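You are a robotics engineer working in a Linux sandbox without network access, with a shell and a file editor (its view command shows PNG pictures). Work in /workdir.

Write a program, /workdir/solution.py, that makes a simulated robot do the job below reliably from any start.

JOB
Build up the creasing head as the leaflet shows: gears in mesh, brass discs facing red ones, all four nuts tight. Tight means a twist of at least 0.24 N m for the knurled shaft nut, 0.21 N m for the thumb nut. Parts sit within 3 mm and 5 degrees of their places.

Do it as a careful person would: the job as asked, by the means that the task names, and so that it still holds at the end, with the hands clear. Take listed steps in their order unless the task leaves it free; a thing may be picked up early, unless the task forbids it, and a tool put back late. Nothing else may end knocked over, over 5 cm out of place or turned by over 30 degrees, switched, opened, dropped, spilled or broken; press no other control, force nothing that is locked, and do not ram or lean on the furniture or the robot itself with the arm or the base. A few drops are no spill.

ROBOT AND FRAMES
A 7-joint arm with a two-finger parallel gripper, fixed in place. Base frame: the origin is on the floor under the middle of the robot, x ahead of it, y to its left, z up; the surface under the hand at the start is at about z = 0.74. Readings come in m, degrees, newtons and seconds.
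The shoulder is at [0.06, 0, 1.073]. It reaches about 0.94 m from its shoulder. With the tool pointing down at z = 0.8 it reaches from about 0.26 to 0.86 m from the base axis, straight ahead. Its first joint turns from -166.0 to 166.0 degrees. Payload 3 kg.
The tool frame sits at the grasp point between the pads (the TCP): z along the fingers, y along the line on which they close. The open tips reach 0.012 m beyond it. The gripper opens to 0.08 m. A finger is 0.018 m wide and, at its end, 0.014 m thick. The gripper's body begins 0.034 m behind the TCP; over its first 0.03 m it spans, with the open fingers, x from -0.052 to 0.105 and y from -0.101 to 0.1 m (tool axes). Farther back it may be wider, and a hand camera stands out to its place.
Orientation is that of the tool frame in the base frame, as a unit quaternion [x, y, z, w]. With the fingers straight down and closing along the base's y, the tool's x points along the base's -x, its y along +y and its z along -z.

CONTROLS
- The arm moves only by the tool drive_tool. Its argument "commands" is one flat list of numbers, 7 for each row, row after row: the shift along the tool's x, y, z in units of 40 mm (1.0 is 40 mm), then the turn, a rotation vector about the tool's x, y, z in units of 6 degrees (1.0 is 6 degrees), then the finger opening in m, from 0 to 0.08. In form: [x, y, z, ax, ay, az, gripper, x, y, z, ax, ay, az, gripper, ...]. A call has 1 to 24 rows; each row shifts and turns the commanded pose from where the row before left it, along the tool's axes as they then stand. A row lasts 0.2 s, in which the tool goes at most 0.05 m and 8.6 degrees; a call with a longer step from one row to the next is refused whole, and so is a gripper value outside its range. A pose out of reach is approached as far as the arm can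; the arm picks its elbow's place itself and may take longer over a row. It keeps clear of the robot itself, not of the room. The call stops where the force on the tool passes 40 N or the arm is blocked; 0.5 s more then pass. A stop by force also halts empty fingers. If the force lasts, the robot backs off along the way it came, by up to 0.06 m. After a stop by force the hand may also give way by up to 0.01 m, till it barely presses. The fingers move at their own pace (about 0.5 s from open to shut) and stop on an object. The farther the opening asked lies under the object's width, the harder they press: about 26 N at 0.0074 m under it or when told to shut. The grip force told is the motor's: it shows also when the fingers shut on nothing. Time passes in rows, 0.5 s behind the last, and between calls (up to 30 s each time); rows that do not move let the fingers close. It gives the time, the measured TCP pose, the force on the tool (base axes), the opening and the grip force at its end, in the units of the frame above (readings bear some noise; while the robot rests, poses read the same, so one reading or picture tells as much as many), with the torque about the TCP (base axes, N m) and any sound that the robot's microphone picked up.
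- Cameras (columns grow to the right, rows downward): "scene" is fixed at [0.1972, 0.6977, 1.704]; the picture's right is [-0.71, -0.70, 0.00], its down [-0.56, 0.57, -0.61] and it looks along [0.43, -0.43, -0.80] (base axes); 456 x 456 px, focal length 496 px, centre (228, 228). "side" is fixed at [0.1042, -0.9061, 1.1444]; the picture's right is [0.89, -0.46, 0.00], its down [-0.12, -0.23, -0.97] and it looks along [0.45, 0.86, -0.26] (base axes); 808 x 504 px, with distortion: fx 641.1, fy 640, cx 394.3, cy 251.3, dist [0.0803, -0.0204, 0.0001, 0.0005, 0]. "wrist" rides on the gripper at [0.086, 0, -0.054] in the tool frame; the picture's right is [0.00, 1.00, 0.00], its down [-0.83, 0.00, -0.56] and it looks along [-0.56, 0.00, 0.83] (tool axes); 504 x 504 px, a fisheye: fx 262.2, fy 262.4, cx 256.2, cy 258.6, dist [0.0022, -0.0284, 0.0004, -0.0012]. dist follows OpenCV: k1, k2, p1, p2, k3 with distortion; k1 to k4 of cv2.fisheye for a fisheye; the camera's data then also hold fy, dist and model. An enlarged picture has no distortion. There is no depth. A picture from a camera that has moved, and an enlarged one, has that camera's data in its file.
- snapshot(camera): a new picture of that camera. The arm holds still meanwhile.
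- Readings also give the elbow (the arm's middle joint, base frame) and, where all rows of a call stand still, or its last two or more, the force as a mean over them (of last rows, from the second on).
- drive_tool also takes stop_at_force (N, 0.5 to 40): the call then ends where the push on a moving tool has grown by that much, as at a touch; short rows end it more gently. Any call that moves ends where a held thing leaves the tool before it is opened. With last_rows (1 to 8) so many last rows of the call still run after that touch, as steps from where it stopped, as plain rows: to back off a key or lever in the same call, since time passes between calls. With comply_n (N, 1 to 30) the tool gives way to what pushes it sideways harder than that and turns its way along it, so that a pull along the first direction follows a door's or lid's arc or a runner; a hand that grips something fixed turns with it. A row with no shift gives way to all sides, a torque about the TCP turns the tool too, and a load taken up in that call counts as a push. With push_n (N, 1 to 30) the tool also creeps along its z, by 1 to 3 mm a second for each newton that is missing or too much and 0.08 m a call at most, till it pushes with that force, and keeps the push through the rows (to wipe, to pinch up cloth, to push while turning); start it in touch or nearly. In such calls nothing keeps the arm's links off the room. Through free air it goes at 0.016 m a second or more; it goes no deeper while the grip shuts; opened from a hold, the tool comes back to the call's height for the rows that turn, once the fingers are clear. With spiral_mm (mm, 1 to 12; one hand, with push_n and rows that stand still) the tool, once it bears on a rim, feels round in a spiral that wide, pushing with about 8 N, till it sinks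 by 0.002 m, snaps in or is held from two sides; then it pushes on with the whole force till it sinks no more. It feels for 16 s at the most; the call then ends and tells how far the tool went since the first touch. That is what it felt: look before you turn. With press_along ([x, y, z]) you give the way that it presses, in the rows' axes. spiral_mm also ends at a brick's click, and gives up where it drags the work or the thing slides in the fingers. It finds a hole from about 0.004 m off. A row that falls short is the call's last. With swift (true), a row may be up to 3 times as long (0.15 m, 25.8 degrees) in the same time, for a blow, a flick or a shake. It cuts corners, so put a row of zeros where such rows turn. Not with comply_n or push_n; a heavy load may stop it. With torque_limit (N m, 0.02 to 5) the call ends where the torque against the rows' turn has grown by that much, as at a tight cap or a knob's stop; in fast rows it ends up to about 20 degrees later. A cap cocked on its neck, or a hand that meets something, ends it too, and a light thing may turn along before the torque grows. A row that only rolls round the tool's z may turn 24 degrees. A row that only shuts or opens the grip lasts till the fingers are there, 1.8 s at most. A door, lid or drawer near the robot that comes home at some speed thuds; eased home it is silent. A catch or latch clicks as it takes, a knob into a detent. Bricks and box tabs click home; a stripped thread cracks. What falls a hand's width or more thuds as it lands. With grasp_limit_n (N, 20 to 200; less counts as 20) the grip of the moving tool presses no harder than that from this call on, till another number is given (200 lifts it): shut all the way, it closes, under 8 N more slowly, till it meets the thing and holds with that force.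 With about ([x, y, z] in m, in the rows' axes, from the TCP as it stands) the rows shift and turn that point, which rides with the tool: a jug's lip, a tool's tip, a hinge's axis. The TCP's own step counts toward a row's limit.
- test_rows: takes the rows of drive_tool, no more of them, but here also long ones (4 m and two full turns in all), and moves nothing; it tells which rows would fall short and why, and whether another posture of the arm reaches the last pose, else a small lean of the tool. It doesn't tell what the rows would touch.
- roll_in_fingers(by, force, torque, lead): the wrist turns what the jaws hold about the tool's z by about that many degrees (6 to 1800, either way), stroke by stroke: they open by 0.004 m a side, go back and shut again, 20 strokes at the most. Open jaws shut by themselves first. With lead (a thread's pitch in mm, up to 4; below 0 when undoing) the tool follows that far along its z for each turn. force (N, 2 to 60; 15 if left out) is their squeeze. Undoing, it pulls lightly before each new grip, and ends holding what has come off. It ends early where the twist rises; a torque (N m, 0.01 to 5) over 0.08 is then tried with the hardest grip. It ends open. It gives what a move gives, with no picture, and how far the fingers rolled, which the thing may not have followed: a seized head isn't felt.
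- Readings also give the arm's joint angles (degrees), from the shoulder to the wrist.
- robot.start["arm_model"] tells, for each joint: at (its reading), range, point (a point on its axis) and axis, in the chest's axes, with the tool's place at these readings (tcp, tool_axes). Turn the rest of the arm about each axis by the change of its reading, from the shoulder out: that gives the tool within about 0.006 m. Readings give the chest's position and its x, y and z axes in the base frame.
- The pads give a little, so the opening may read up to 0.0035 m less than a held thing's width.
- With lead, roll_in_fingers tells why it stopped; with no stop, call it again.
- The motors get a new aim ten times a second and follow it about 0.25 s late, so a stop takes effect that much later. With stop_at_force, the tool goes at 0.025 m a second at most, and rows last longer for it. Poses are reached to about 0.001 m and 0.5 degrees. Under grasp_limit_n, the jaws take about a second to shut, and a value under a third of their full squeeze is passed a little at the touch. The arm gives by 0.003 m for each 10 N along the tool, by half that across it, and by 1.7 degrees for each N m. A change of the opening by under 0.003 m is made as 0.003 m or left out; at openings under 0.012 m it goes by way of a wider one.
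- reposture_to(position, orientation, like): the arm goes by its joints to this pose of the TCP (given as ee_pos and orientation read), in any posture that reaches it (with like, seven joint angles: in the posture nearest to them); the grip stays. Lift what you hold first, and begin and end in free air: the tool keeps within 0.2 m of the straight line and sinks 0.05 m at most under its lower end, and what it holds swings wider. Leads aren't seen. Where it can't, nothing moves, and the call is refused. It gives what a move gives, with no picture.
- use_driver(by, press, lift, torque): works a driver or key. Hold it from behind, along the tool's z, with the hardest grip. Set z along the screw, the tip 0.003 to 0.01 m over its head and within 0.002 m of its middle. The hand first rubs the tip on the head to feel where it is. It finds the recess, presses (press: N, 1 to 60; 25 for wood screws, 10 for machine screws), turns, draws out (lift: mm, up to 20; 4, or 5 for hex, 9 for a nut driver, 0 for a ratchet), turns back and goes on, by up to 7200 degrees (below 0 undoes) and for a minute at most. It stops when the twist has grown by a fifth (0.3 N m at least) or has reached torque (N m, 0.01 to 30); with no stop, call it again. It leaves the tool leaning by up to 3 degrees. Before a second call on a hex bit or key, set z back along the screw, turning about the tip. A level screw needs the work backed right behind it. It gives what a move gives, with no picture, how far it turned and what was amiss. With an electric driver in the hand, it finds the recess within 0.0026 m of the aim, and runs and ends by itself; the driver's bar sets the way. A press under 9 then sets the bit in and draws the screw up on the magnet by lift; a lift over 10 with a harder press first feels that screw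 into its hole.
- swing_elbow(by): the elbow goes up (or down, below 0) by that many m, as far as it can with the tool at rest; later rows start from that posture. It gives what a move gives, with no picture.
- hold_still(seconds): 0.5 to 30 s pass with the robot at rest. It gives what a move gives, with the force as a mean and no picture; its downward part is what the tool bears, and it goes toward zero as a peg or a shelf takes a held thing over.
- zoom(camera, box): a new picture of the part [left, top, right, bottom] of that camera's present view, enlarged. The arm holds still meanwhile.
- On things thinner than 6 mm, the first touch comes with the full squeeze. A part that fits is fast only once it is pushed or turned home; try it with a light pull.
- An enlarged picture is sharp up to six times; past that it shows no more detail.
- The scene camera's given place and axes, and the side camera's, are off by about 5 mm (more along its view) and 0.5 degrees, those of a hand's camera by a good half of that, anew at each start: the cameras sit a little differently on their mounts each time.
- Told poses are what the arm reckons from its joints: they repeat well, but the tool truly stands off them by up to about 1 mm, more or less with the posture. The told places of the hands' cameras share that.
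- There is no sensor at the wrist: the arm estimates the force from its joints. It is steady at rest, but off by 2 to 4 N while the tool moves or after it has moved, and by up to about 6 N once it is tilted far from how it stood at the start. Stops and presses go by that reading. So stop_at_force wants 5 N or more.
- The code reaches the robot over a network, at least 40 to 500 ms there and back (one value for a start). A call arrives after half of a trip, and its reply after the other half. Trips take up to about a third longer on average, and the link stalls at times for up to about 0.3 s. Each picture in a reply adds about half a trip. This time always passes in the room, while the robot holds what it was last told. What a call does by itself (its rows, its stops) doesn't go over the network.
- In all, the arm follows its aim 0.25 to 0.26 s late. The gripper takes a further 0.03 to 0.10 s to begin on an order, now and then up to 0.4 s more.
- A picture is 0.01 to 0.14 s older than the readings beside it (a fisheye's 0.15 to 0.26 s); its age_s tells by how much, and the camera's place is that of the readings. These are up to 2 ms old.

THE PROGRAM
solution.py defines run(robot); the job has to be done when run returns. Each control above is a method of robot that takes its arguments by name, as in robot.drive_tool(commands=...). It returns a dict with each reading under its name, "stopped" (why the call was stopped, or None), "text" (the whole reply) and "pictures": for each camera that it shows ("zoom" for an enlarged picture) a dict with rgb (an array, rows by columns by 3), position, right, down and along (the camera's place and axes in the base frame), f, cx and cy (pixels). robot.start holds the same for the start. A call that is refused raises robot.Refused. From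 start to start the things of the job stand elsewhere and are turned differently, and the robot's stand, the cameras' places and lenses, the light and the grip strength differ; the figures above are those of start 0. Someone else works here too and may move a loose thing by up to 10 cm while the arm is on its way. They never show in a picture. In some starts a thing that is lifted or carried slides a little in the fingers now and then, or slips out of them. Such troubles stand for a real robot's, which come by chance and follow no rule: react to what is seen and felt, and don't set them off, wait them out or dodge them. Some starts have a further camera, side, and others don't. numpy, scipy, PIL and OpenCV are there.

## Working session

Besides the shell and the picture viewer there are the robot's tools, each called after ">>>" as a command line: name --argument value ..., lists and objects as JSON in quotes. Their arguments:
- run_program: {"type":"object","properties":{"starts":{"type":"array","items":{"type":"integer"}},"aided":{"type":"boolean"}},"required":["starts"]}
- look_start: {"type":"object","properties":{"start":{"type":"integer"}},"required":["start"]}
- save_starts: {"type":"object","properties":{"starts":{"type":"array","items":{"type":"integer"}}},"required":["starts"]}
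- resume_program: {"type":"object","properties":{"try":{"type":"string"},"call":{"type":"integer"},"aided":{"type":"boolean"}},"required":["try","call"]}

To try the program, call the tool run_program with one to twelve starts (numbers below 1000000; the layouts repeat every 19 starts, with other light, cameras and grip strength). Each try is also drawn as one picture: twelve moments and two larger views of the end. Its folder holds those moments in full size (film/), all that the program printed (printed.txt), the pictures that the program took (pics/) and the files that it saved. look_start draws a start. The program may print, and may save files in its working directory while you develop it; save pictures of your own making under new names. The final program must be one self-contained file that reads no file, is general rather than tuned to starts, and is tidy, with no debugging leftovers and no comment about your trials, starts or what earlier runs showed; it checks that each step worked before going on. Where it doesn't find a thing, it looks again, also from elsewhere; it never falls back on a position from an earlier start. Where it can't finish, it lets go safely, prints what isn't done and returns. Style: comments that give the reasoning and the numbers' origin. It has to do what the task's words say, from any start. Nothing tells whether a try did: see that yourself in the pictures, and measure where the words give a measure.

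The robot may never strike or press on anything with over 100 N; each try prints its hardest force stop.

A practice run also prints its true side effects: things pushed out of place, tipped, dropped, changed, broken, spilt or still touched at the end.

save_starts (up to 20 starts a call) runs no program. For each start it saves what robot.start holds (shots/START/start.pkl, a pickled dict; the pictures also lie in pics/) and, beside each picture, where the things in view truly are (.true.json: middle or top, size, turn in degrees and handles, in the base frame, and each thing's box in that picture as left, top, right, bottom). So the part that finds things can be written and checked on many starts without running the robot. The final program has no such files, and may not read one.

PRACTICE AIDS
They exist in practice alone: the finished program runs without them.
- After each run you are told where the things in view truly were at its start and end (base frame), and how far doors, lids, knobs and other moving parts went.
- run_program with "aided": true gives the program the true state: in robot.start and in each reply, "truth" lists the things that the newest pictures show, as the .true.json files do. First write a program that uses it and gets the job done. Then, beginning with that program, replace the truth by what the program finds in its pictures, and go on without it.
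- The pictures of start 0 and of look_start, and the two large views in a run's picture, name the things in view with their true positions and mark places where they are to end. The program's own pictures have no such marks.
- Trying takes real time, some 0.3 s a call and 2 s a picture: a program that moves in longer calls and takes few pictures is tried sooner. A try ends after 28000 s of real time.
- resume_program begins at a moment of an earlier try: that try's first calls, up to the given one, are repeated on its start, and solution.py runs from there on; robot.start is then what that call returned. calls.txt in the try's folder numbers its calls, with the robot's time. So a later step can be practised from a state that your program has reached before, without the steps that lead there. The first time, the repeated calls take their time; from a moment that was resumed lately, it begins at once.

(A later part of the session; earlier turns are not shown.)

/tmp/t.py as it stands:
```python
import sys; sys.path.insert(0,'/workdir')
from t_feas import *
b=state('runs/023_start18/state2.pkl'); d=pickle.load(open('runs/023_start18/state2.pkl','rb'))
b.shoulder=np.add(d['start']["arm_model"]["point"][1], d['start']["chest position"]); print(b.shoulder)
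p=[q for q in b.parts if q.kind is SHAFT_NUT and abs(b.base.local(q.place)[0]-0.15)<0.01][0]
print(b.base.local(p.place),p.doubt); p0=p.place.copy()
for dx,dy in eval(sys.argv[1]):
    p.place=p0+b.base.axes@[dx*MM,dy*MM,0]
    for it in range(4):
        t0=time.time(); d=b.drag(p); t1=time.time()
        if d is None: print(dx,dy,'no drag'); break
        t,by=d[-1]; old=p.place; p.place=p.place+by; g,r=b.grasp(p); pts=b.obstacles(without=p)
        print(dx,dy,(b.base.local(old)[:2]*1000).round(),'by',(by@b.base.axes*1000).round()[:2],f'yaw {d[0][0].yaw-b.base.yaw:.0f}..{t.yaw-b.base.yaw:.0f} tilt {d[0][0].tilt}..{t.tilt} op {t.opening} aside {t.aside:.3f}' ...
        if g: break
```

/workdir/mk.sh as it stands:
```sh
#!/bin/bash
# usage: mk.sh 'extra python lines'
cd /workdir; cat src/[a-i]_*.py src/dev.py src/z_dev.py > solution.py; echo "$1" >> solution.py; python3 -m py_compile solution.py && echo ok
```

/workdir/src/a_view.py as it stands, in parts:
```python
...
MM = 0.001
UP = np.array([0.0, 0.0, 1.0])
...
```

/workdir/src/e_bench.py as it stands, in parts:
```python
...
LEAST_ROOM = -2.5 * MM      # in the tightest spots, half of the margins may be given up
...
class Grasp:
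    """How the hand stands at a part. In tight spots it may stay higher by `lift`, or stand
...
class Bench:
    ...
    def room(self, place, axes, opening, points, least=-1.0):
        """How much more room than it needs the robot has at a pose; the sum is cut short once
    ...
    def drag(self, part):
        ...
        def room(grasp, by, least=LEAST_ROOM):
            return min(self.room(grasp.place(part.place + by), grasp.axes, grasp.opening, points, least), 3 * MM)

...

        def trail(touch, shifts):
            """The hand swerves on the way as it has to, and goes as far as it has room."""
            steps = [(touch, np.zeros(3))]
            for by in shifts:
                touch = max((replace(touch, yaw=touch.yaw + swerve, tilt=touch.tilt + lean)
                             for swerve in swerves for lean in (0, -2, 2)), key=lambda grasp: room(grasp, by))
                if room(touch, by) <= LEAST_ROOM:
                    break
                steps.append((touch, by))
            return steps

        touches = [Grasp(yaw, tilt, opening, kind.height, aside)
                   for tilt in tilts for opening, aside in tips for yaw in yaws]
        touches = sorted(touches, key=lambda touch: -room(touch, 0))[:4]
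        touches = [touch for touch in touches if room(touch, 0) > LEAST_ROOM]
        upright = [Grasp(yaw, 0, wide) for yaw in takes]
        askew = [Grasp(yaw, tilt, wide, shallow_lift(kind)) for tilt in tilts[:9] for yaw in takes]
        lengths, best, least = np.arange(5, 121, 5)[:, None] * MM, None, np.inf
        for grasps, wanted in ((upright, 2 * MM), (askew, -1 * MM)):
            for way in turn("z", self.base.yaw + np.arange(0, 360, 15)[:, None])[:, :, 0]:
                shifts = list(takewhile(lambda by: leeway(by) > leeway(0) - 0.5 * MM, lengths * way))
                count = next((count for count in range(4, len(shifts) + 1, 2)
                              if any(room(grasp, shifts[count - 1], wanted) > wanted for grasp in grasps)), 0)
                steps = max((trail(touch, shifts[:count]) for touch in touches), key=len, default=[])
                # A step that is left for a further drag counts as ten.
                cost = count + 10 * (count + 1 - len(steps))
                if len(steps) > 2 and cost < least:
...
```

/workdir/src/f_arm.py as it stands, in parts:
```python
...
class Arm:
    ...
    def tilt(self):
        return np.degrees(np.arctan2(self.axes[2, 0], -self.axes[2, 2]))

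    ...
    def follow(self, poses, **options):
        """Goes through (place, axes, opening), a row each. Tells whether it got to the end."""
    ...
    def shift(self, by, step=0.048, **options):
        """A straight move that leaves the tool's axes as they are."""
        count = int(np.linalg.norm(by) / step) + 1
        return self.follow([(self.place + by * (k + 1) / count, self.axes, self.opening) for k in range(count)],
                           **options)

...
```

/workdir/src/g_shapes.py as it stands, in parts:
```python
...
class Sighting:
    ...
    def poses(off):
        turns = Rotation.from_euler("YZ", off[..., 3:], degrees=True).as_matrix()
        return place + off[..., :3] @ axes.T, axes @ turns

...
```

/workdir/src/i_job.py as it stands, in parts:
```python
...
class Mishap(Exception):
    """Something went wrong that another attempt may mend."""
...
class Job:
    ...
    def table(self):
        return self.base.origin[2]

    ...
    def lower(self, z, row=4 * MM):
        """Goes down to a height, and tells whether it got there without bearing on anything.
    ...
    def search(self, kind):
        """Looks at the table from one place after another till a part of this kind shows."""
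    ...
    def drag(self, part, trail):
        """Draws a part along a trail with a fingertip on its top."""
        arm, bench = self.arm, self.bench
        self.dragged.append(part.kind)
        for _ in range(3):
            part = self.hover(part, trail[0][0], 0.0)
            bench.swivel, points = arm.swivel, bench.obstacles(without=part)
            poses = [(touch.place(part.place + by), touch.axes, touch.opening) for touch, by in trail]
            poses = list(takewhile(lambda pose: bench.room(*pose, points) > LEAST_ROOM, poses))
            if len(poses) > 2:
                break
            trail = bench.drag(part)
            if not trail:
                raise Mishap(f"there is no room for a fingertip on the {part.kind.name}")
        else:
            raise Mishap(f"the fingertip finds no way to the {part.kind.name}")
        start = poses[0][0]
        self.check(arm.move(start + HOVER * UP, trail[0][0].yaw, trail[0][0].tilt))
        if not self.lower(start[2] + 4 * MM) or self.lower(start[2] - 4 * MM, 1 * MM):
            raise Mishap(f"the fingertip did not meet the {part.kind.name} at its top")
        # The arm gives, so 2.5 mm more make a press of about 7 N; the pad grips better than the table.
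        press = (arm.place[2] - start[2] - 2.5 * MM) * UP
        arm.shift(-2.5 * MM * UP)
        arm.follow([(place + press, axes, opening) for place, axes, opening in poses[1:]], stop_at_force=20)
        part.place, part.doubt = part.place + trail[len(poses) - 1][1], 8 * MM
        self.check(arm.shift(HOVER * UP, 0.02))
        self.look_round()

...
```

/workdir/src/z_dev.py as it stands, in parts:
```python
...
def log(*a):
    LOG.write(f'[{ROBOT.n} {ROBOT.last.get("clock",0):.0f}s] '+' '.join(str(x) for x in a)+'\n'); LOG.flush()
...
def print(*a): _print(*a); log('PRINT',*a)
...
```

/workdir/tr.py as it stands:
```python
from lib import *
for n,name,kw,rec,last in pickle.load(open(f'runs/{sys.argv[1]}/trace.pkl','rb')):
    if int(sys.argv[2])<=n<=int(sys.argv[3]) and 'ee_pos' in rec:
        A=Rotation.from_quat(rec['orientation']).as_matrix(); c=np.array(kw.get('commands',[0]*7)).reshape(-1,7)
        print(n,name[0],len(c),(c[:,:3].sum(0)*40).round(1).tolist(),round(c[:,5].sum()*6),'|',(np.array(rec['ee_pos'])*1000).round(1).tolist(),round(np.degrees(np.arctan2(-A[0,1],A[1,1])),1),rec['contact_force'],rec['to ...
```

```bash
cd /workdir && python3 - <<'EOF'
p='src/e_bench.py'; s=open(p).read()
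a=s[s.index('        def trail(touch, shifts):'):s.index('        touches = [Grasp(yaw, tilt, opening, kind.height')]
s=s.replace(a,'''        def trail(touch, shifts):
            """The hand swerves on the way as it has to, and goes till it would get cramped."""
            steps, least = [(touch, np.zeros(3))], min(room(touch, 0), 0) - 0.3 * MM
            for by in shifts:
                touch = max((replace(touch, yaw=touch.yaw + swerve, tilt=touch.tilt + lean)
                             for swerve in swerves for lean in (0, -2, 2)), key=lambda grasp: room(grasp, by))
                if room(touch, by) < max(least, LEAST_ROOM):
                    break
                steps.append((touch, by))
            return steps

''')
s=s.replace("(askew, -1 * MM)):","(askew, -0.5 * MM)):")
open(p,'w').write(s)
p='src/i_job.py'; s=open(p).read()
a=s[s.index('        if not self.lower(start[2] + 4 * MM) or'):s.index('        part.place, part.doubt = part.place + trail')]
s=s.replace(a,'''        # The arm gives, so aiming 3 mm too low makes a press of about 9 N; the pad grips better than the table.
        press = -3 * MM * UP
        if not self.lower(start[2] + 4 * MM):
            raise Mishap(f"something is in the way over the {part.kind.name}")
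        arm.shift(start + press - arm.place, 1.5 * MM)
        arm.follow([(place + press, axes, opening) for place, axes, opening in poses[1:]], stop_at_force=20)
''')
open(p,'w').write(s)
EOF
(python3 /tmp/t.py '[(0,0),(3,0),(0,3)]' > /tmp/f1 & python3 /tmp/t.py '[(-3,0),(0,-3),(5,-5)]' > /tmp/f2; wait; cat /tmp/f1 /tmp/f2)
```

```text
[0.06   0.0001 1.0731]
[ 0.1496 -0.0475  0.    ] 0.002053016338388746
0 0 [150. -47.] by [-30.  -0.] yaw 45..33 tilt 0..8 op 0.08 aside 0.057 -> NONE 25s minroom 0.2
0 0 [120. -47.] by [-14.  14.] yaw 38..40 tilt -8..0 op 0 aside 0.000 -> 112,0L,-0 22s minroom -1.2
3 0 [153. -47.] by [-35.   0.] yaw 38..34 tilt -4..10 op 0.08 aside 0.057 -> 52,0LA,-0 25s minroom -0.1
0 3 [150. -44.] by [-34.  -9.] yaw 45..33 tilt 0..10 op 0.08 aside 0.057 -> 52,0LA,-0 25s minroom 0.2
[0.06   0.0001 1.0731]
[ 0.1496 -0.0475  0.    ] 0.002053016338388746
-3 0 [147. -47.] by [-43. -12.] yaw 30..27 tilt -4..10 op 0.08 aside 0.047 -> NONE 24s minroom 0.2
-3 0 [103. -59.] by [ 0. 20.] yaw 172..166 tilt 0..0 op 0.08 aside -0.047 -> 52,0L,-0 20s minroom 3.4
0 -3 [150. -50.] by [-35.   0.] yaw 45..33 tilt 0..10 op 0.08 aside 0.057 -> 52,0LA,-0 25s minroom -0.3
5 -5 [155. -52.] by [-45.   0.] yaw 45..33 tilt -4..12 op 0.08 aside 0.057 -> 45,0LA,-1 27s minroom -1.1
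```

```bash
cd /workdir && ./mk.sh 'ABSENT=3'
```

```text
ok
```

>>> run_program --starts '[18,10,7]'

```text
start 18: the program ran to its end; ended at 1457 s after 920 calls; force stops 0; side effects: none; picture: runs/024_start18/film.png
truly, at the start (base frame, m): drive gear middle [0.326, -0.273, 0.746], turned 130.0 degrees; short blue spacer middle [0.095, -0.81, 0.746], turned 128.0 degrees; brass creasing disc middle [0.429, -0.455, 0.747], turned -6.0 degrees; long yellow spacer middle [0.501, -0.639, 0.754], turned 40.0 degrees; brass creasing disc middle [0.816, -0.339, 0.747], turned -111.0 degrees; medium green spacer middle [0.168, -0.495, 0.75], turned 37.0 degrees; brass creasing disc middle [0.61, -0.428, 0.747], turned 47.0 degrees; drive gear middle [0.604, -0.273, 0.746], turned 84.0 degrees; short blue spacer middle [0.543, -0.587, 0.746], turned 85.0 degrees; red grooved disc middle [0.273, -0.676, 0.747], turned -90.0 degrees; long yellow spacer middle [0.565, -0.341, 0.754], turned 135.0 degrees; red grooved disc middle [0.159, -0.75, 0.747], turned -82.0 degrees; medium green spacer middle [0.578, -0.498, 0.75], turned -15.0 degrees; red grooved disc middle [0.079, -0.578, 0.747], turned -99.0 degrees; bridge bar middle [0.231, -0.468, 0.746], turned -48.0 degrees; knurled shaft nut middle [0.504, -0.711, 0.747], turned 63.0 degrees
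truly, at the end (base frame, m): drive gear middle [0.414, -0.59, 0.766], turned 122.0 degrees; short blue spacer middle [0.414, -0.59, 0.778], turned 131.0 degrees; brass creasing disc middle [0.449, -0.555, 0.791], turned 55.0 degrees; long yellow spacer middle [0.449, -0.555, 0.812], turned 40.0 degrees; brass creasing disc middle [0.449, -0.555, 0.867], turned -113.0 degrees; medium green spacer middle [0.449, -0.555, 0.85], turned 41.0 degrees; brass creasing disc middle [0.449, -0.555, 0.833], turned 52.0 degrees; drive gear middle [0.449, -0.555, 0.766], turned 84.0 degrees; short blue spacer middle [0.449, -0.555, 0.778], turned 87.0 degrees; red grooved disc middle [0.414, -0.59, 0.791], turned -90.0 degrees; long yellow spacer middle [0.414, -0.591, 0.812], turned 133.0 degrees; red grooved disc middle [0.414, -0.59, 0.833], turned -85.0 degrees; medium green spacer middle [0.414, -0.591, 0.85], turned -17.0 degrees; red grooved disc middle [0.414, -0.59, 0.867], turned -100.0 degrees; bridge bar middle [0.431, -0.573, 0.905], turned 45.0 degrees; knurled shaft nut middle [0.414, -0.59, 0.881], turned 97.0 degrees
done 25 sim 1457s real 1889s

start 10: the program ran to its end; ended at 1520 s after 855 calls; force stops 0; side effects: none; picture: runs/024_start10/film.png
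truly, at the start (base frame, m): drive gear middle [0.713, 0.367, 0.746], turned 153.0 degrees; short blue spacer middle [0.561, -0.289, 0.746], turned 105.0 degrees; brass creasing disc middle [0.637, 0.088, 0.747], turned -82.0 degrees; long yellow spacer middle [0.722, -0.251, 0.754], turned -134.0 degrees; brass creasing disc middle [0.431, 0.166, 0.747], turned -43.0 degrees; medium green spacer middle [0.573, -0.346, 0.75], turned -14.0 degrees; brass creasing disc middle [0.822, 0.102, 0.747], turned -145.0 degrees; drive gear middle [0.6, -0.113, 0.746], turned 64.0 degrees; short blue spacer middle [0.746, -0.512, 0.746], turned -76.0 degrees; red grooved disc middle [0.657, -0.394, 0.747], turned -111.0 degrees; long yellow spacer middle [0.747, 0.144, 0.754], turned 64.0 degrees; red grooved disc middle [0.854, -0.162, 0.747], turned 67.0 degrees; medium green spacer middle [0.842, 0.361, 0.75], turned 10.0 degrees; red grooved disc middle [0.64, -0.25, 0.747], turned -18.0 degrees; bridge bar middle [0.498, -0.133, 0.746], turned 84.0 degrees; knurled shaft nut middle [0.82, -0.25, 0.747], turned -94.0 degrees
truly, at the end (base frame, m): drive gear middle [0.71, -0.075, 0.766], turned 159.0 degrees; short blue spacer middle [0.71, -0.125, 0.778], turned 116.0 degrees; brass creasing disc middle [0.71, -0.075, 0.791], turned -81.0 degrees; long yellow spacer middle [0.71, -0.075, 0.812], turned -138.0 degrees; brass creasing disc middle [0.71, -0.075, 0.867], turned -37.0 degrees; medium green spacer middle [0.71, -0.125, 0.85], turned -20.0 degrees; brass creasing disc middle [0.71, -0.075, 0.833], turned -149.0 degrees; drive gear middle [0.71, -0.125, 0.766], turned 101.0 degrees; short blue spacer middle [0.71, -0.075, 0.778], turned -87.0 degrees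; red grooved disc middle [0.71, -0.125, 0.833], turned -110.0 degrees; long yellow spacer middle [0.71, -0.125, 0.812], turned 62.0 degrees; red grooved disc middle [0.71, -0.125, 0.867], turned 79.0 degrees; medium green spacer middle [0.71, -0.075, 0.85], turned 5.0 degrees; red grooved disc middle [0.71, -0.125, 0.791], turned 3.0 degrees; bridge bar middle [0.71, -0.101, 0.905], turned -90.0 degrees; knurled shaft nut middle [0.71, -0.075, 0.881], turned -56.0 degrees
Trying again: the brass disc slipped out of the fingers.
done 25 sim 1520s real 1902s

start 7: the program ran to its end; ended at 1363 s after 897 calls; force stops 1, the hardest at 40 N; side effects: none; picture: runs/024_start7/film.png
truly, at the start (base frame, m): drive gear middle [0.519, 0.346, 0.746], turned -38.0 degrees; short blue spacer middle [0.704, -0.284, 0.746], turned 88.0 degrees; brass creasing disc middle [0.746, 0.251, 0.747], turned 36.0 degrees; long yellow spacer middle [0.768, 0.185, 0.754], turned 2.0 degrees; brass creasing disc middle [0.551, 0.465, 0.747], turned -136.0 degrees; medium green spacer middle [0.425, -0.178, 0.75], turned -126.0 degrees; brass creasing disc middle [0.573, 0.197, 0.747], turned -35.0 degrees; drive gear middle [0.73, 0.541, 0.746], turned 158.0 degrees; short blue spacer middle [0.696, -0.127, 0.746], turned -81.0 degrees; red grooved disc middle [0.547, -0.145, 0.747], turned 59.0 degrees; long yellow spacer middle [0.745, 0.34, 0.754], turned 93.0 degrees; red grooved disc middle [0.571, -0.228, 0.747], turned 41.0 degrees; medium green spacer middle [0.679, 0.282, 0.75], turned -113.0 degrees; red grooved disc middle [0.815, -0.206, 0.747], turned -71.0 degrees; bridge bar middle [0.489, -0.03, 0.746], turned -29.0 degrees; knurled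 shaft nut middle [0.749, -0.124, 0.747], turned 82.0 degrees
truly, at the end (base frame, m): drive gear middle [0.66, 0.025, 0.766], turned -31.0 degrees; short blue spacer middle [0.66, 0.025, 0.778], turned 83.0 degrees; brass creasing disc middle [0.66, 0.075, 0.833], turned 30.0 degrees; long yellow spacer middle [0.66, 0.075, 0.812], turned 14.0 degrees; brass creasing disc middle [0.66, 0.075, 0.867], turned -137.0 degrees; medium green spacer middle [0.66, 0.075, 0.85], turned -134.0 degrees; brass creasing disc middle [0.66, 0.075, 0.791], turned -36.0 degrees; drive gear middle [0.66, 0.075, 0.766], turned 93.0 degrees; short blue spacer middle [0.66, 0.075, 0.778], turned -97.0 degrees; red grooved disc middle [0.66, 0.025, 0.791], turned 64.0 degrees; long yellow spacer middle [0.66, 0.025, 0.812], turned 93.0 degrees; red grooved disc middle [0.66, 0.025, 0.833], turned 32.0 degrees; medium green spacer middle [0.66, 0.025, 0.85], turned -113.0 degrees; red grooved disc middle [0.66, 0.025, 0.867], turned -72.0 degrees; bridge bar middle [0.66, 0.05, 0.905], turned 90.0 degrees; knurled shaft nut middle [0.66, 0.075, 0.881], turned 118.0 degrees
Trying again: the drive gear slipped out of the fingers.
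Trying again: the short blue spacer slipped out of the fingers.
Trying again: the fingers did not get round the long yellow spacer.
Trying again: the medium green spacer is not where it was seen.
done 25 sim 1362s real 1732s
```

```bash
cd /workdir && cat > summ.py <<'EOF'
import sys,re,glob,numpy as np
for run in sys.argv[1:]:
  for d in sorted(glob.glob(f'/workdir/runs/{run}*')):
    try: L=open(d+'/log.txt').read().splitlines()
    except FileNotFoundError: continue
    sh={'hover':[],'inspect':[],'behold':[],'absent':[]}; ab=False; ev=[]; tw=[]; zs=[]; tilt=[]; dx=[]; dz=[]; nz=[]
    for l in L:
        if 'absent:' in l: ab=True; continue
        m=re.search(r'(hover|inspect|behold) (.*) share ([\d.]+) \[(.*?)\] \[(.*?)\]',l)
        if m:
            o=[float(x) for x in m[4].split(',')]; a=[float(x) for x in m[5].split(',')]
            k='absent' if ab and m[1]=='behold' else m[1]; sh[k].append((float(m[3]),m[2].split()[-2]))
            if k=='behold': zs.append(o[2])
            if k=='inspect': tilt.append(a[0]); dx.append(o[0]); dz.append(o[2])
        else: ab=False
        if re.search(r'PRINT|drag |roll_gear|search|Traceback',l): ev.append(l[:150])
        if ' tighten ' in l and '==' not in l: tw.append(l.split()[3])
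        if 'start_nut' in l: nz.append(l.split()[-1][2:])
    print(d.split('/')[-1],'twist',*tw,'| start',*nz,'| z %.1f..%.1f'%(min(zs,default=0),max(zs,default=0)),'| held tilt %.1f..%.1f x %.1f..%.1f z %.1f..%.1f'%(min(tilt,default=0),max(tilt,default=0),min(dx,default=0),max(dx,default=0),min(dz,default=0),max(dz,default=0)))
    print('   ',' | '.join(k+' '+' '.join(f'{s:.2f}{n[:3]}' for s,n in sorted(v,reverse=k=='absent')[:3]) for k,v in sh.items() if v))
    for e in ev: print('    ',e)
EOF
python3 summ.py 024
```

```text
024_start10 twist 0.41 0.51 0.45 0.30 | start 1415 1415 1757 1757 | z -0.9..0.3 | held tilt -0.9..0.5 x -0.5..0.7 z -6.3..1.0
    hover 0.61bri 0.66thu 0.68gre | inspect 0.59bri 0.62dri 0.62dri | behold 0.60blu 0.60dri 0.63blu | absent 0.18red 0.17gre 0.17dri
     [334 655s] PRINT Trying again: the brass disc slipped out of the fingers.
024_start18 twist 0.37 0.00 0.44 0.40 0.55 | start 1415 1415 1757 1757 | z -1.3..7.5 | held tilt -0.8..0.4 x -0.6..0.9 z -0.0..0.7
    hover 0.61bri 0.66sha 0.67thu | inspect 0.59bri 0.60dri 0.63dri | behold 0.56bri 0.61yel 0.63dri | absent 0.24dri 0.23dri 0.20red
     [33 89s] drag shaft nut by [-25.0, 0.0, 0.0] now [[132.9, -48.3], [-74.8, 3.5]]
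     [44 139s] drag shaft nut by [-25.0, 0.0, 0.0] now [[125.6, -49.6], [-74.8, 3.5]]
     [55 189s] drag shaft nut by [-14.5, 3.9, 0.0] now [[118.2, -48.3], [-74.8, 3.5]]
024_start7 twist 0.42 0.36 0.43 0.00 0.42 | start 1441 1444 1757 1757 | z -1.0..0.3 | held tilt -0.9..0.3 x -0.5..1.0 z 0.2..1.0
    hover 0.60sha 0.63bri 0.63dri | inspect 0.58dri 0.62bri 0.62dri | behold 0.49bri 0.59blu 0.59dri | absent 0.18gre 0.17gre 0.16red
     [49 84s] search drive gear
     [81 142s] PRINT Trying again: the drive gear slipped out of the fingers.
     [125 215s] PRINT Trying again: the short blue spacer slipped out of the fingers.
     [238 391s] PRINT Trying again: the fingers did not get round the long yellow spacer.
     [335 543s] PRINT Trying again: the medium green spacer is not where it was seen.
```

View /workdir/runs/024_start7/film.png

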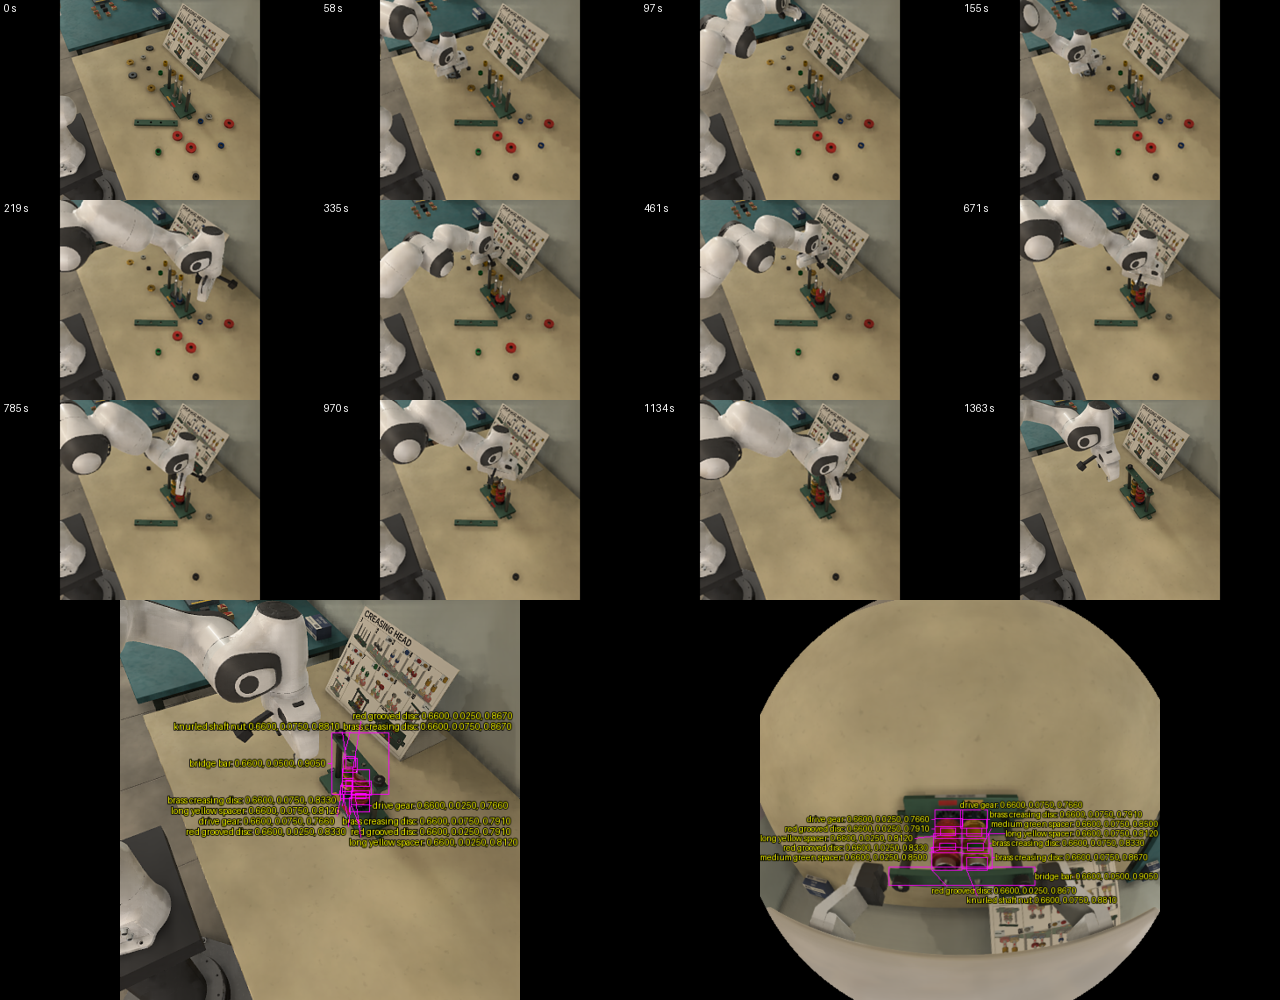

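```bash
cd /workdir && sed -n '/== 16/,$p' runs/024_start18/log.txt | cut -c1-150; echo; sed -n '/== 21/,$p' runs/024_start7/log.txt | cut -c1-150; sed -n '1,/== 2 /p' runs/024_start18/log.txt | cut -c1-150
```

```text
[388 739s] == 16 start the shaft nut by the red label
[388 739s] choose shaft nut at [-143.6, 21.5] doubt 1.1 yaw 90 tilt 0 op 50 lift 0 aside 0 room 5.2
[392 745s]    hover shaft nut share 0.66 [-2.9, -2.8, 0.0] [0.0, 0.0]
[395 752s] take width 0.0329 grip 32.3 z 0.7523 F [2.4 1.8 0. ] swivel -16
[395 752s] get_at shaft nut yaw 90 tilt 0 op 50 lift 0 aside 0 room 5.2
[398 756s]    inspect shaft nut share 0.70 [0.2, 0.1, 0.7] [0.2, 0.0]
[407 772s] let_go z 0.8963 yaw 40.0
[407 772s] start_nut underside 0.1415
[407 772s] == 17 tighten the shaft nut by the red label
[507 904s] run_down z 0.8877 yaw -5 underside 0.1318
[538 930s] tighten 0.37 yaw 20
[541 933s]    behold shaft nut share 0.68 [0.2, 0.4, 0.0] [-0.0, 0.0]
[541 933s] == 18 start the shaft nut by the yellow label
[541 933s] choose shaft nut at [-70.4, 7.8] doubt 1.9 yaw 8 tilt -16 op 50 lift 0 aside 0 room 4.5
[545 938s]    hover shaft nut share 0.84 [-5.9, -0.2, 0.1] [-0.0, -0.0]
[548 944s] take width 0.0326 grip 32.1 z 0.7551 F [-0.3  1.4  0. ] swivel -13
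[548 944s] get_at shaft nut yaw 8 tilt -16 op 50 lift 0 aside 0 room 4.5
[554 954s] set_down [-145.0, 20.0] z 0.7544
[554 954s] choose shaft nut at [-145.0, 20.0] doubt 8.0 yaw 90 tilt 0 op 50 lift 0 aside 0 room 5.2
[559 962s]    hover shaft nut share 0.69 [-2.3, -3.4, 0.0] [0.0, -0.0]
[562 967s] take width 0.0331 grip 32.5 z 0.7523 F [0.5 1.4 0. ] swivel -16
[562 967s] get_at shaft nut yaw 90 tilt 0 op 50 lift 0 aside 0 room 5.2
[565 971s]    inspect shaft nut share 0.68 [0.0, 0.1, 0.5] [0.2, -0.0]
[574 987s] let_go z 0.8964 yaw 40.0
[574 987s] start_nut underside 0.1415
[574 987s] == 19 tighten the shaft nut by the yellow label
[599 1017s] run_down z 0.8936 yaw 16 underside 0.1391
[633 1046s] tighten 0.00 yaw 5
[636 1049s]    behold shaft nut share 0.70 [-0.2, 0.5, 7.5] [-0.0, -0.0]
[718 1159s] run_down z 0.8869 yaw 73 underside 0.1338
[729 1168s] tighten 0.44 yaw 74
[732 1173s]    behold shaft nut share 0.69 [0.1, 0.4, 0.1] [-0.0, 0.0]
[732 1173s] == 20 lay the bridge bar on
[732 1173s] choose bridge bar at [-216.5, -67.3] doubt 4.3 yaw -3 tilt 0 op 46 lift 0 aside 0 room 5.0
[736 1178s]    hover bridge bar share 0.61 [-4.0, 0.1, 0.2] [-0.0, -0.1]
[739 1184s] take width 0.0298 grip 32.2 z 0.7526 F [2.3 0.1 0.6] swivel 22
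[739 1184s] get_at bridge bar yaw -3 tilt 0 op 46 lift 0 aside 0 room 5.0
[742 1189s]    inspect bridge bar share 0.59 [0.3, 0.1, 0.4] [0.2, -0.1]
[747 1199s] let_go z 0.9116 yaw 90.0
[750 1203s]    behold bridge bar share 0.56 [-0.2, 0.0, 0.1] [-0.0, -0.0]
[750 1203s] == 21 start the thumb nut by the red label
[750 1203s] choose thumb nut at [-59.4, 154.7] doubt 3.6 yaw 90 tilt 0 op 44 lift 0 aside 0 room 5.0
[754 1210s]    hover thumb nut share 0.72 [-0.3, -2.1, -0.0] [-0.0, -0.0]
[757 1216s] take width 0.0271 grip 32.2 z 0.7525 F [ 1.  -0.1  1.3] swivel 26
[757 1216s] get_at thumb nut yaw 90 tilt 0 op 44 lift 0 aside 0 room 5.0
[760 1220s]    inspect thumb nut share 0.71 [-0.5, 0.2, 0.6] [0.4, -0.0]
[771 1239s] let_go z 0.9286 yaw -93.4
[771 1239s] start_nut underside 0.1757
[771 1239s] == 22 tighten the thumb nut by the red label
[811 1307s] run_down z 0.9245 yaw -138 underside 0.1691
[829 1323s] tighten 0.40 yaw 64
[832 1327s]    behold thumb nut share 0.73 [-0.1, -0.0, 0.2] [-0.0, -0.0]
[832 1327s] == 23 start the thumb nut by the yellow label
[832 1327s] choose thumb nut at [-247.7, -382.3] doubt 2.2 yaw 90 tilt 0 op 44 lift 0 aside 0 room 5.0
[836 1334s]    hover thumb nut share 0.67 [-1.1, -1.3, -0.0] [0.0, 0.0]
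[839 1341s] take width 0.0266 grip 31.6 z 0.7526 F [1.6 0.4 2.2] swivel 31
[839 1341s] get_at thumb nut yaw 90 tilt 0 op 44 lift 0 aside 0 room 5.0
[842 1346s]    inspect thumb nut share 0.73 [0.2, 0.1, 0.6] [0.2, -0.0]
[852 1364s] let_go z 0.9287 yaw -78.3
[852 1364s] start_nut underside 0.1757
[852 1364s] == 24 tighten the thumb nut by the yellow label
[892 1429s] run_down z 0.9245 yaw -123 underside 0.1691
[916 1451s] tighten 0.55 yaw 61
[919 1455s]    behold thumb nut share 0.72 [0.9, -0.0, 0.3] [0.0, 0.0]

[694 1058s] == 21 start the thumb nut by the red label
[694 1058s] choose thumb nut at [-27.6, 306.0] doubt 1.1 yaw 90 tilt 0 op 44 lift 0 aside 0 room 5.0
[698 1064s]    hover thumb nut share 0.64 [0.0, 1.0, -0.0] [0.0, -0.0]
[701 1071s] take width 0.0273 grip 23.5 z 0.7522 F [ 0.6 -0.9  1. ] swivel 13
[701 1071s] get_at thumb nut yaw 90 tilt 0 op 44 lift 0 aside 0 room 5.0
[704 1075s]    inspect thumb nut share 0.75 [0.2, 0.2, 0.8] [-0.1, 0.0]
[720 1098s] let_go z 0.9285 yaw -78.0
[720 1098s] start_nut underside 0.1757
[720 1098s] == 22 tighten the thumb nut by the red label
[760 1165s] run_down z 0.9246 yaw -78 underside 0.1691
[777 1181s] tighten 0.43 yaw 121
[780 1186s]    behold thumb nut share 0.75 [-0.3, -0.0, -0.3] [-0.0, -0.0]
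[780 1186s] == 23 start the thumb nut by the yellow label
[780 1186s] choose thumb nut at [-143.9, -399.7] doubt 2.7 yaw 90 tilt 0 op 44 lift 0 aside 0 room 5.0
[783 1191s]    hover thumb nut share 0.73 [-0.4, -1.8, 0.0] [-0.0, -0.0]
[786 1198s] take width 0.027 grip 23.8 z 0.7522 F [-0.4 -0.7 -0.2] swivel 2
[786 1198s] get_at thumb nut yaw 90 tilt 0 op 44 lift 0 aside 0 room 5.0
[789 1202s]    inspect thumb nut share 0.76 [0.0, 0.1, 1.0] [0.3, 0.0]
[799 1220s] let_go z 0.9291 yaw -60.7
[799 1220s] start_nut underside 0.1757
[799 1220s] == 24 tighten the thumb nut by the yellow label
[839 1289s] run_down z 0.9246 yaw -61 underside 0.1691
[873 1318s] tighten 0.00 yaw 87
[876 1322s]    behold thumb nut share 0.74 [0.1, -0.1, -0.1] [-0.0, 0.0]
[888 1348s] run_down z 0.9246 yaw -61 underside 0.1690
[893 1355s] tighten 0.42 yaw 174
[896 1361s]    behold thumb nut share 0.75 [0.0, -0.2, -0.2] [0.0, 0.0]
[22 36s] feel_table 0.7390 was 0.7386 F [1.  0.6 0.6]
[22 36s] survey base [431.1, -572.9, 739.0] -45.02 mount [-0.3, 3.9, -2.1, -4.3, -6.8, -2.5] parts drive:2 blue:2 yellow:2 green:2 brass:3 red:3 shaft
[22 36s] == 1 make room
[27 80s]    hover shaft nut share 0.88 [-3.4, 2.6, 0.1] [0.0, -0.0]
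[33 89s] drag shaft nut by [-25.0, 0.0, 0.0] now [[132.9, -48.3], [-74.8, 3.5]]
[33 89s] get_at shaft nut NONE
[38 130s]    hover shaft nut share 0.78 [-3.0, 2.5, 0.0] [0.0, 0.0]
[44 139s] drag shaft nut by [-25.0, 0.0, 0.0] now [[125.6, -49.6], [-74.8, 3.5]]
[44 139s] get_at shaft nut NONE
[49 180s]    hover shaft nut share 0.84 [-3.1, 2.1, 0.1] [-0.0, 0.0]
[55 189s] drag shaft nut by [-14.5, 3.9, 0.0] now [[118.2, -48.3], [-74.8, 3.5]]
[55 189s] get_at shaft nut NONE
[60 215s]    hover shaft nut share 0.76 [-2.4, 0.9, 0.1] [-0.0, 0.0]
[63 220s] take width 0.0324 grip 31.7 z 0.7604 F [1.8 1.9 4.1] swivel -9
[63 220s] get_at shaft nut yaw 52 tilt 0 op 80 lift 8 aside 17 room -0.1
[70 233s] set_down [-145.0, 20.0] z 0.759
[70 233s] == 2 put a drive gear on the shaft by the red label
```

```bash
cd /workdir && python3 tr.py 024_start18 27 33;  python3 tr.py 024_start18 38 43; grep -n -B6 -A3 "did not get round\|not where it was" runs/024_start7/log.txt | cut -c1-170; grep -B4 -A4 "slipped" runs/024_start7/log.txt runs/024_start10/log.txt | cut -c20-170
```

```text
28 d 1 [0.4, 1.3, -0.3] 0 | [503.5, -655.2, 811.7] 0.0 [0.7, 2.6, 1.3] 0.05 0.0799 
29 d 11 [0.0, 0.0, 41.0] 0 | [502.9, -655.0, 770.7] 0.0 [0.6, 0.7, 1.6] 0.22 0.0799 
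30 d 5 [0.0, 0.0, 7.0] 0 | [503.4, -655.5, 765.8] -0.1 [0.2, 2.4, 6.4] 0.1 0.0797 
31 d 5 [6.5, 15.7, -0.4] 12 | [499.0, -639.4, 766.5] -12.2 [1.3, -2.8, 3.6] 0.12 0.0799 
32 d 3 [4.7, 0.0, -44.8] 0 | [497.7, -638.7, 809.3] -12.1 [1.6, -0.9, 0.3] 0.0 0.0799 
39 d 1 [3.4, 1.5, 0.0] 0 | [500.7, -653.4, 811.8] -14.9 [1.3, -0.5, -0.4] 0.1 0.0799 
40 d 11 [0.0, 0.0, 41.0] 0 | [500.9, -653.5, 770.9] -15.3 [1.7, -0.7, 0.7] 0.18 0.0799 
41 d 5 [0.0, 0.0, 7.0] 0 | [501.4, -653.7, 765.9] -15.3 [0.5, 0.2, 5.4] 0.12 0.0797 
42 d 5 [20.6, 12.5, 0.1] 0 | [485.5, -636.0, 767.5] -15.1 [2.3, 0.2, 3.5] 0.04 0.0797 
43 d 3 [7.8, 0.0, -44.3] 0 | [484.9, -635.8, 809.9] -15.0 [1.7, 0.3, -0.8] 0.07 0.0799 
97-[221 362s]    hover long yellow spacer share 0.74 [-0.1, -3.2, -0.1] [0.0, -0.0]
98-[224 368s] take width 0.0273 grip 24.0 z 0.7535 F [-1.2  0.2  0.6] swivel 13
99-[224 368s] get_at long yellow spacer yaw 82 tilt 8 op 44 lift 0 aside 0 room 3.4
100-[230 379s] set_down [-145.0, 95.0] z 0.7535
101-[230 379s] choose long yellow spacer at [-145.0, 95.0] doubt 8.0 yaw 90 tilt 0 op 44 lift 0 aside 0 room 5.0
102-[234 384s]    hover long yellow spacer share 0.73 [-0.1, -4.6, -0.1] [0.0, -0.0]
103:[238 391s] PRINT Trying again: the fingers did not get round the long yellow spacer.
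104-[241 393s] choose long yellow spacer at [-144.9, 95.0] doubt 0.7 yaw 90 tilt 0 op 44 lift 0 aside 0 room 5.0
105-[244 398s]    hover long yellow spacer share 0.72 [0.1, -0.6, -0.1] [-0.0, 0.0]
106-[247 404s] take width 0.0276 grip 24.1 z 0.7522 F [-0.9 -1.8  2. ] swivel 5
--
141-[321 523s] get_at medium green spacer yaw 90 tilt 0 op 44 lift 0 aside 0 room 5.0
142-[324 527s]    inspect medium green spacer share 0.92 [0.5, 0.2, 0.4] [0.3, -0.0]
143-[328 533s] let_go z 0.8857 yaw 90.0
144-[331 537s]    behold medium green spacer share 0.73 [-0.1, 0.4, -0.1] [-0.0, -0.0]
145-[331 537s] == 13 put a medium green spacer on the shaft by the yellow label
146-[331 537s] choose medium green spacer at [-241.9, -222.1] doubt 4.0 yaw 90 tilt 0 op 44 lift 0 aside 0 room 5.0
147:[335 543s] PRINT Trying again: the medium green spacer is not where it was seen.
148-[338 547s] choose medium green spacer at [-292.0, -211.8] doubt 2.5 yaw 90 tilt 0 op 44 lift 0 aside 0 room 5.0
149-[342 552s]    hover medium green spacer share 0.72 [-0.9, -1.6, -0.1] [-0.0, 0.0]
150-[346 560s] take width 0.027 grip 23.7 z 0.7524 F [-1.  -2.7  0.8] swivel -0
.txt-[72 127s] choose drive gear at [-145.0, 320.0] doubt 8.0 yaw 90 tilt 0 op 71 lift 0 aside 0 room 5.0
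.txt-[77 134s]    hover drive gear share 0.73 [0.2, -2.3, -0.1] [-0.0, -9.7]
.txt-[80 141s] take width 0.0537 grip 24.0 z 0.7523 F [-0.5 -0.5  3.8] swivel -13
.txt-[80 141s] get_at drive gear yaw 90 tilt 0 op 71 lift 0 aside 0 room 5.0
.txt:[81 142s] PRINT Trying again: the drive gear slipped out of the fingers.
.txt-[84 144s] choose drive gear at [-159.3, 328.4] doubt 2.3 yaw 90 tilt 0 op 71 lift 0 aside 0 room 5.0
.txt-[88 150s]    hover drive gear share 0.78 [-0.1, -2.9, -0.0] [0.0, -8.1]
.txt-[91 156s] take width 0.0537 grip 23.7 z 0.7524 F [-0.3  0.1  0.6] swivel -12
.txt-[91 156s] get_at drive gear yaw 90 tilt 0 op 71 lift 0 aside 0 room 5.0

.txt-[118 200s] choose short blue spacer at [36.1, -176.8] doubt 2.7 yaw 135 tilt 12 op 44 lift 0 aside 0 room 3.5
.txt-[121 207s]    hover short blue spacer share 0.74 [1.0, -0.0, -0.1] [-0.0, -0.0]
.txt-[124 214s] take width 0.027 grip 23.7 z 0.7539 F [-0.5 -1.   0.4] swivel -0
.txt-[124 214s] get_at short blue spacer yaw 135 tilt 12 op 44 lift 0 aside 0 room 3.5
.txt:[125 215s] PRINT Trying again: the short blue spacer slipped out of the fingers.
.txt-[127 216s] choose short blue spacer at [32.3, -176.5] doubt 2.7 yaw 128 tilt 8 op 44 lift 0 aside 0 room 5.0
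.txt-[130 221s]    hover short blue spacer share 0.72 [0.9, -0.4, -0.1] [-0.0, 0.0]
.txt-[133 227s] take width 0.027 grip 23.9 z 0.7543 F [ 0.7 -0.5  0. ] swivel 1
.txt-[133 227s] get_at short blue spacer yaw 128 tilt 8 op 44 lift 0 aside 0 room 5.0

g.txt-[326 638s] choose brass disc at [-278.8, 266.4] doubt 2.5 yaw 90 tilt 0 op 65 lift 0 aside 0 room 5.0
g.txt-[330 646s]    hover brass disc share 0.73 [-0.2, -2.4, 0.0] [-0.0, 0.0]
g.txt-[333 653s] take width 0.047 grip 37.9 z 0.7525 F [0.9 0.5 3.1] swivel -2
g.txt-[333 653s] get_at brass disc yaw 90 tilt 0 op 65 lift 0 aside 0 room 5.0
g.txt:[334 655s] PRINT Trying again: the brass disc slipped out of the fingers.
g.txt-[337 658s] choose brass disc at [-261.4, 275.6] doubt 2.1 yaw 90 tilt 0 op 65 lift 0 aside 0 room 5.0
g.txt-[341 664s]    hover brass disc share 0.71 [-0.4, 1.0, 0.0] [0.0, 0.0]
g.txt-[344 671s] take width 0.0483 grip 38.2 z 0.7525 F [-0.5  0.   2.3] swivel -3
g.txt-[344 671s] get_at brass disc yaw 90 tilt 0 op 65 lift 0 aside 0 room 5.0
```

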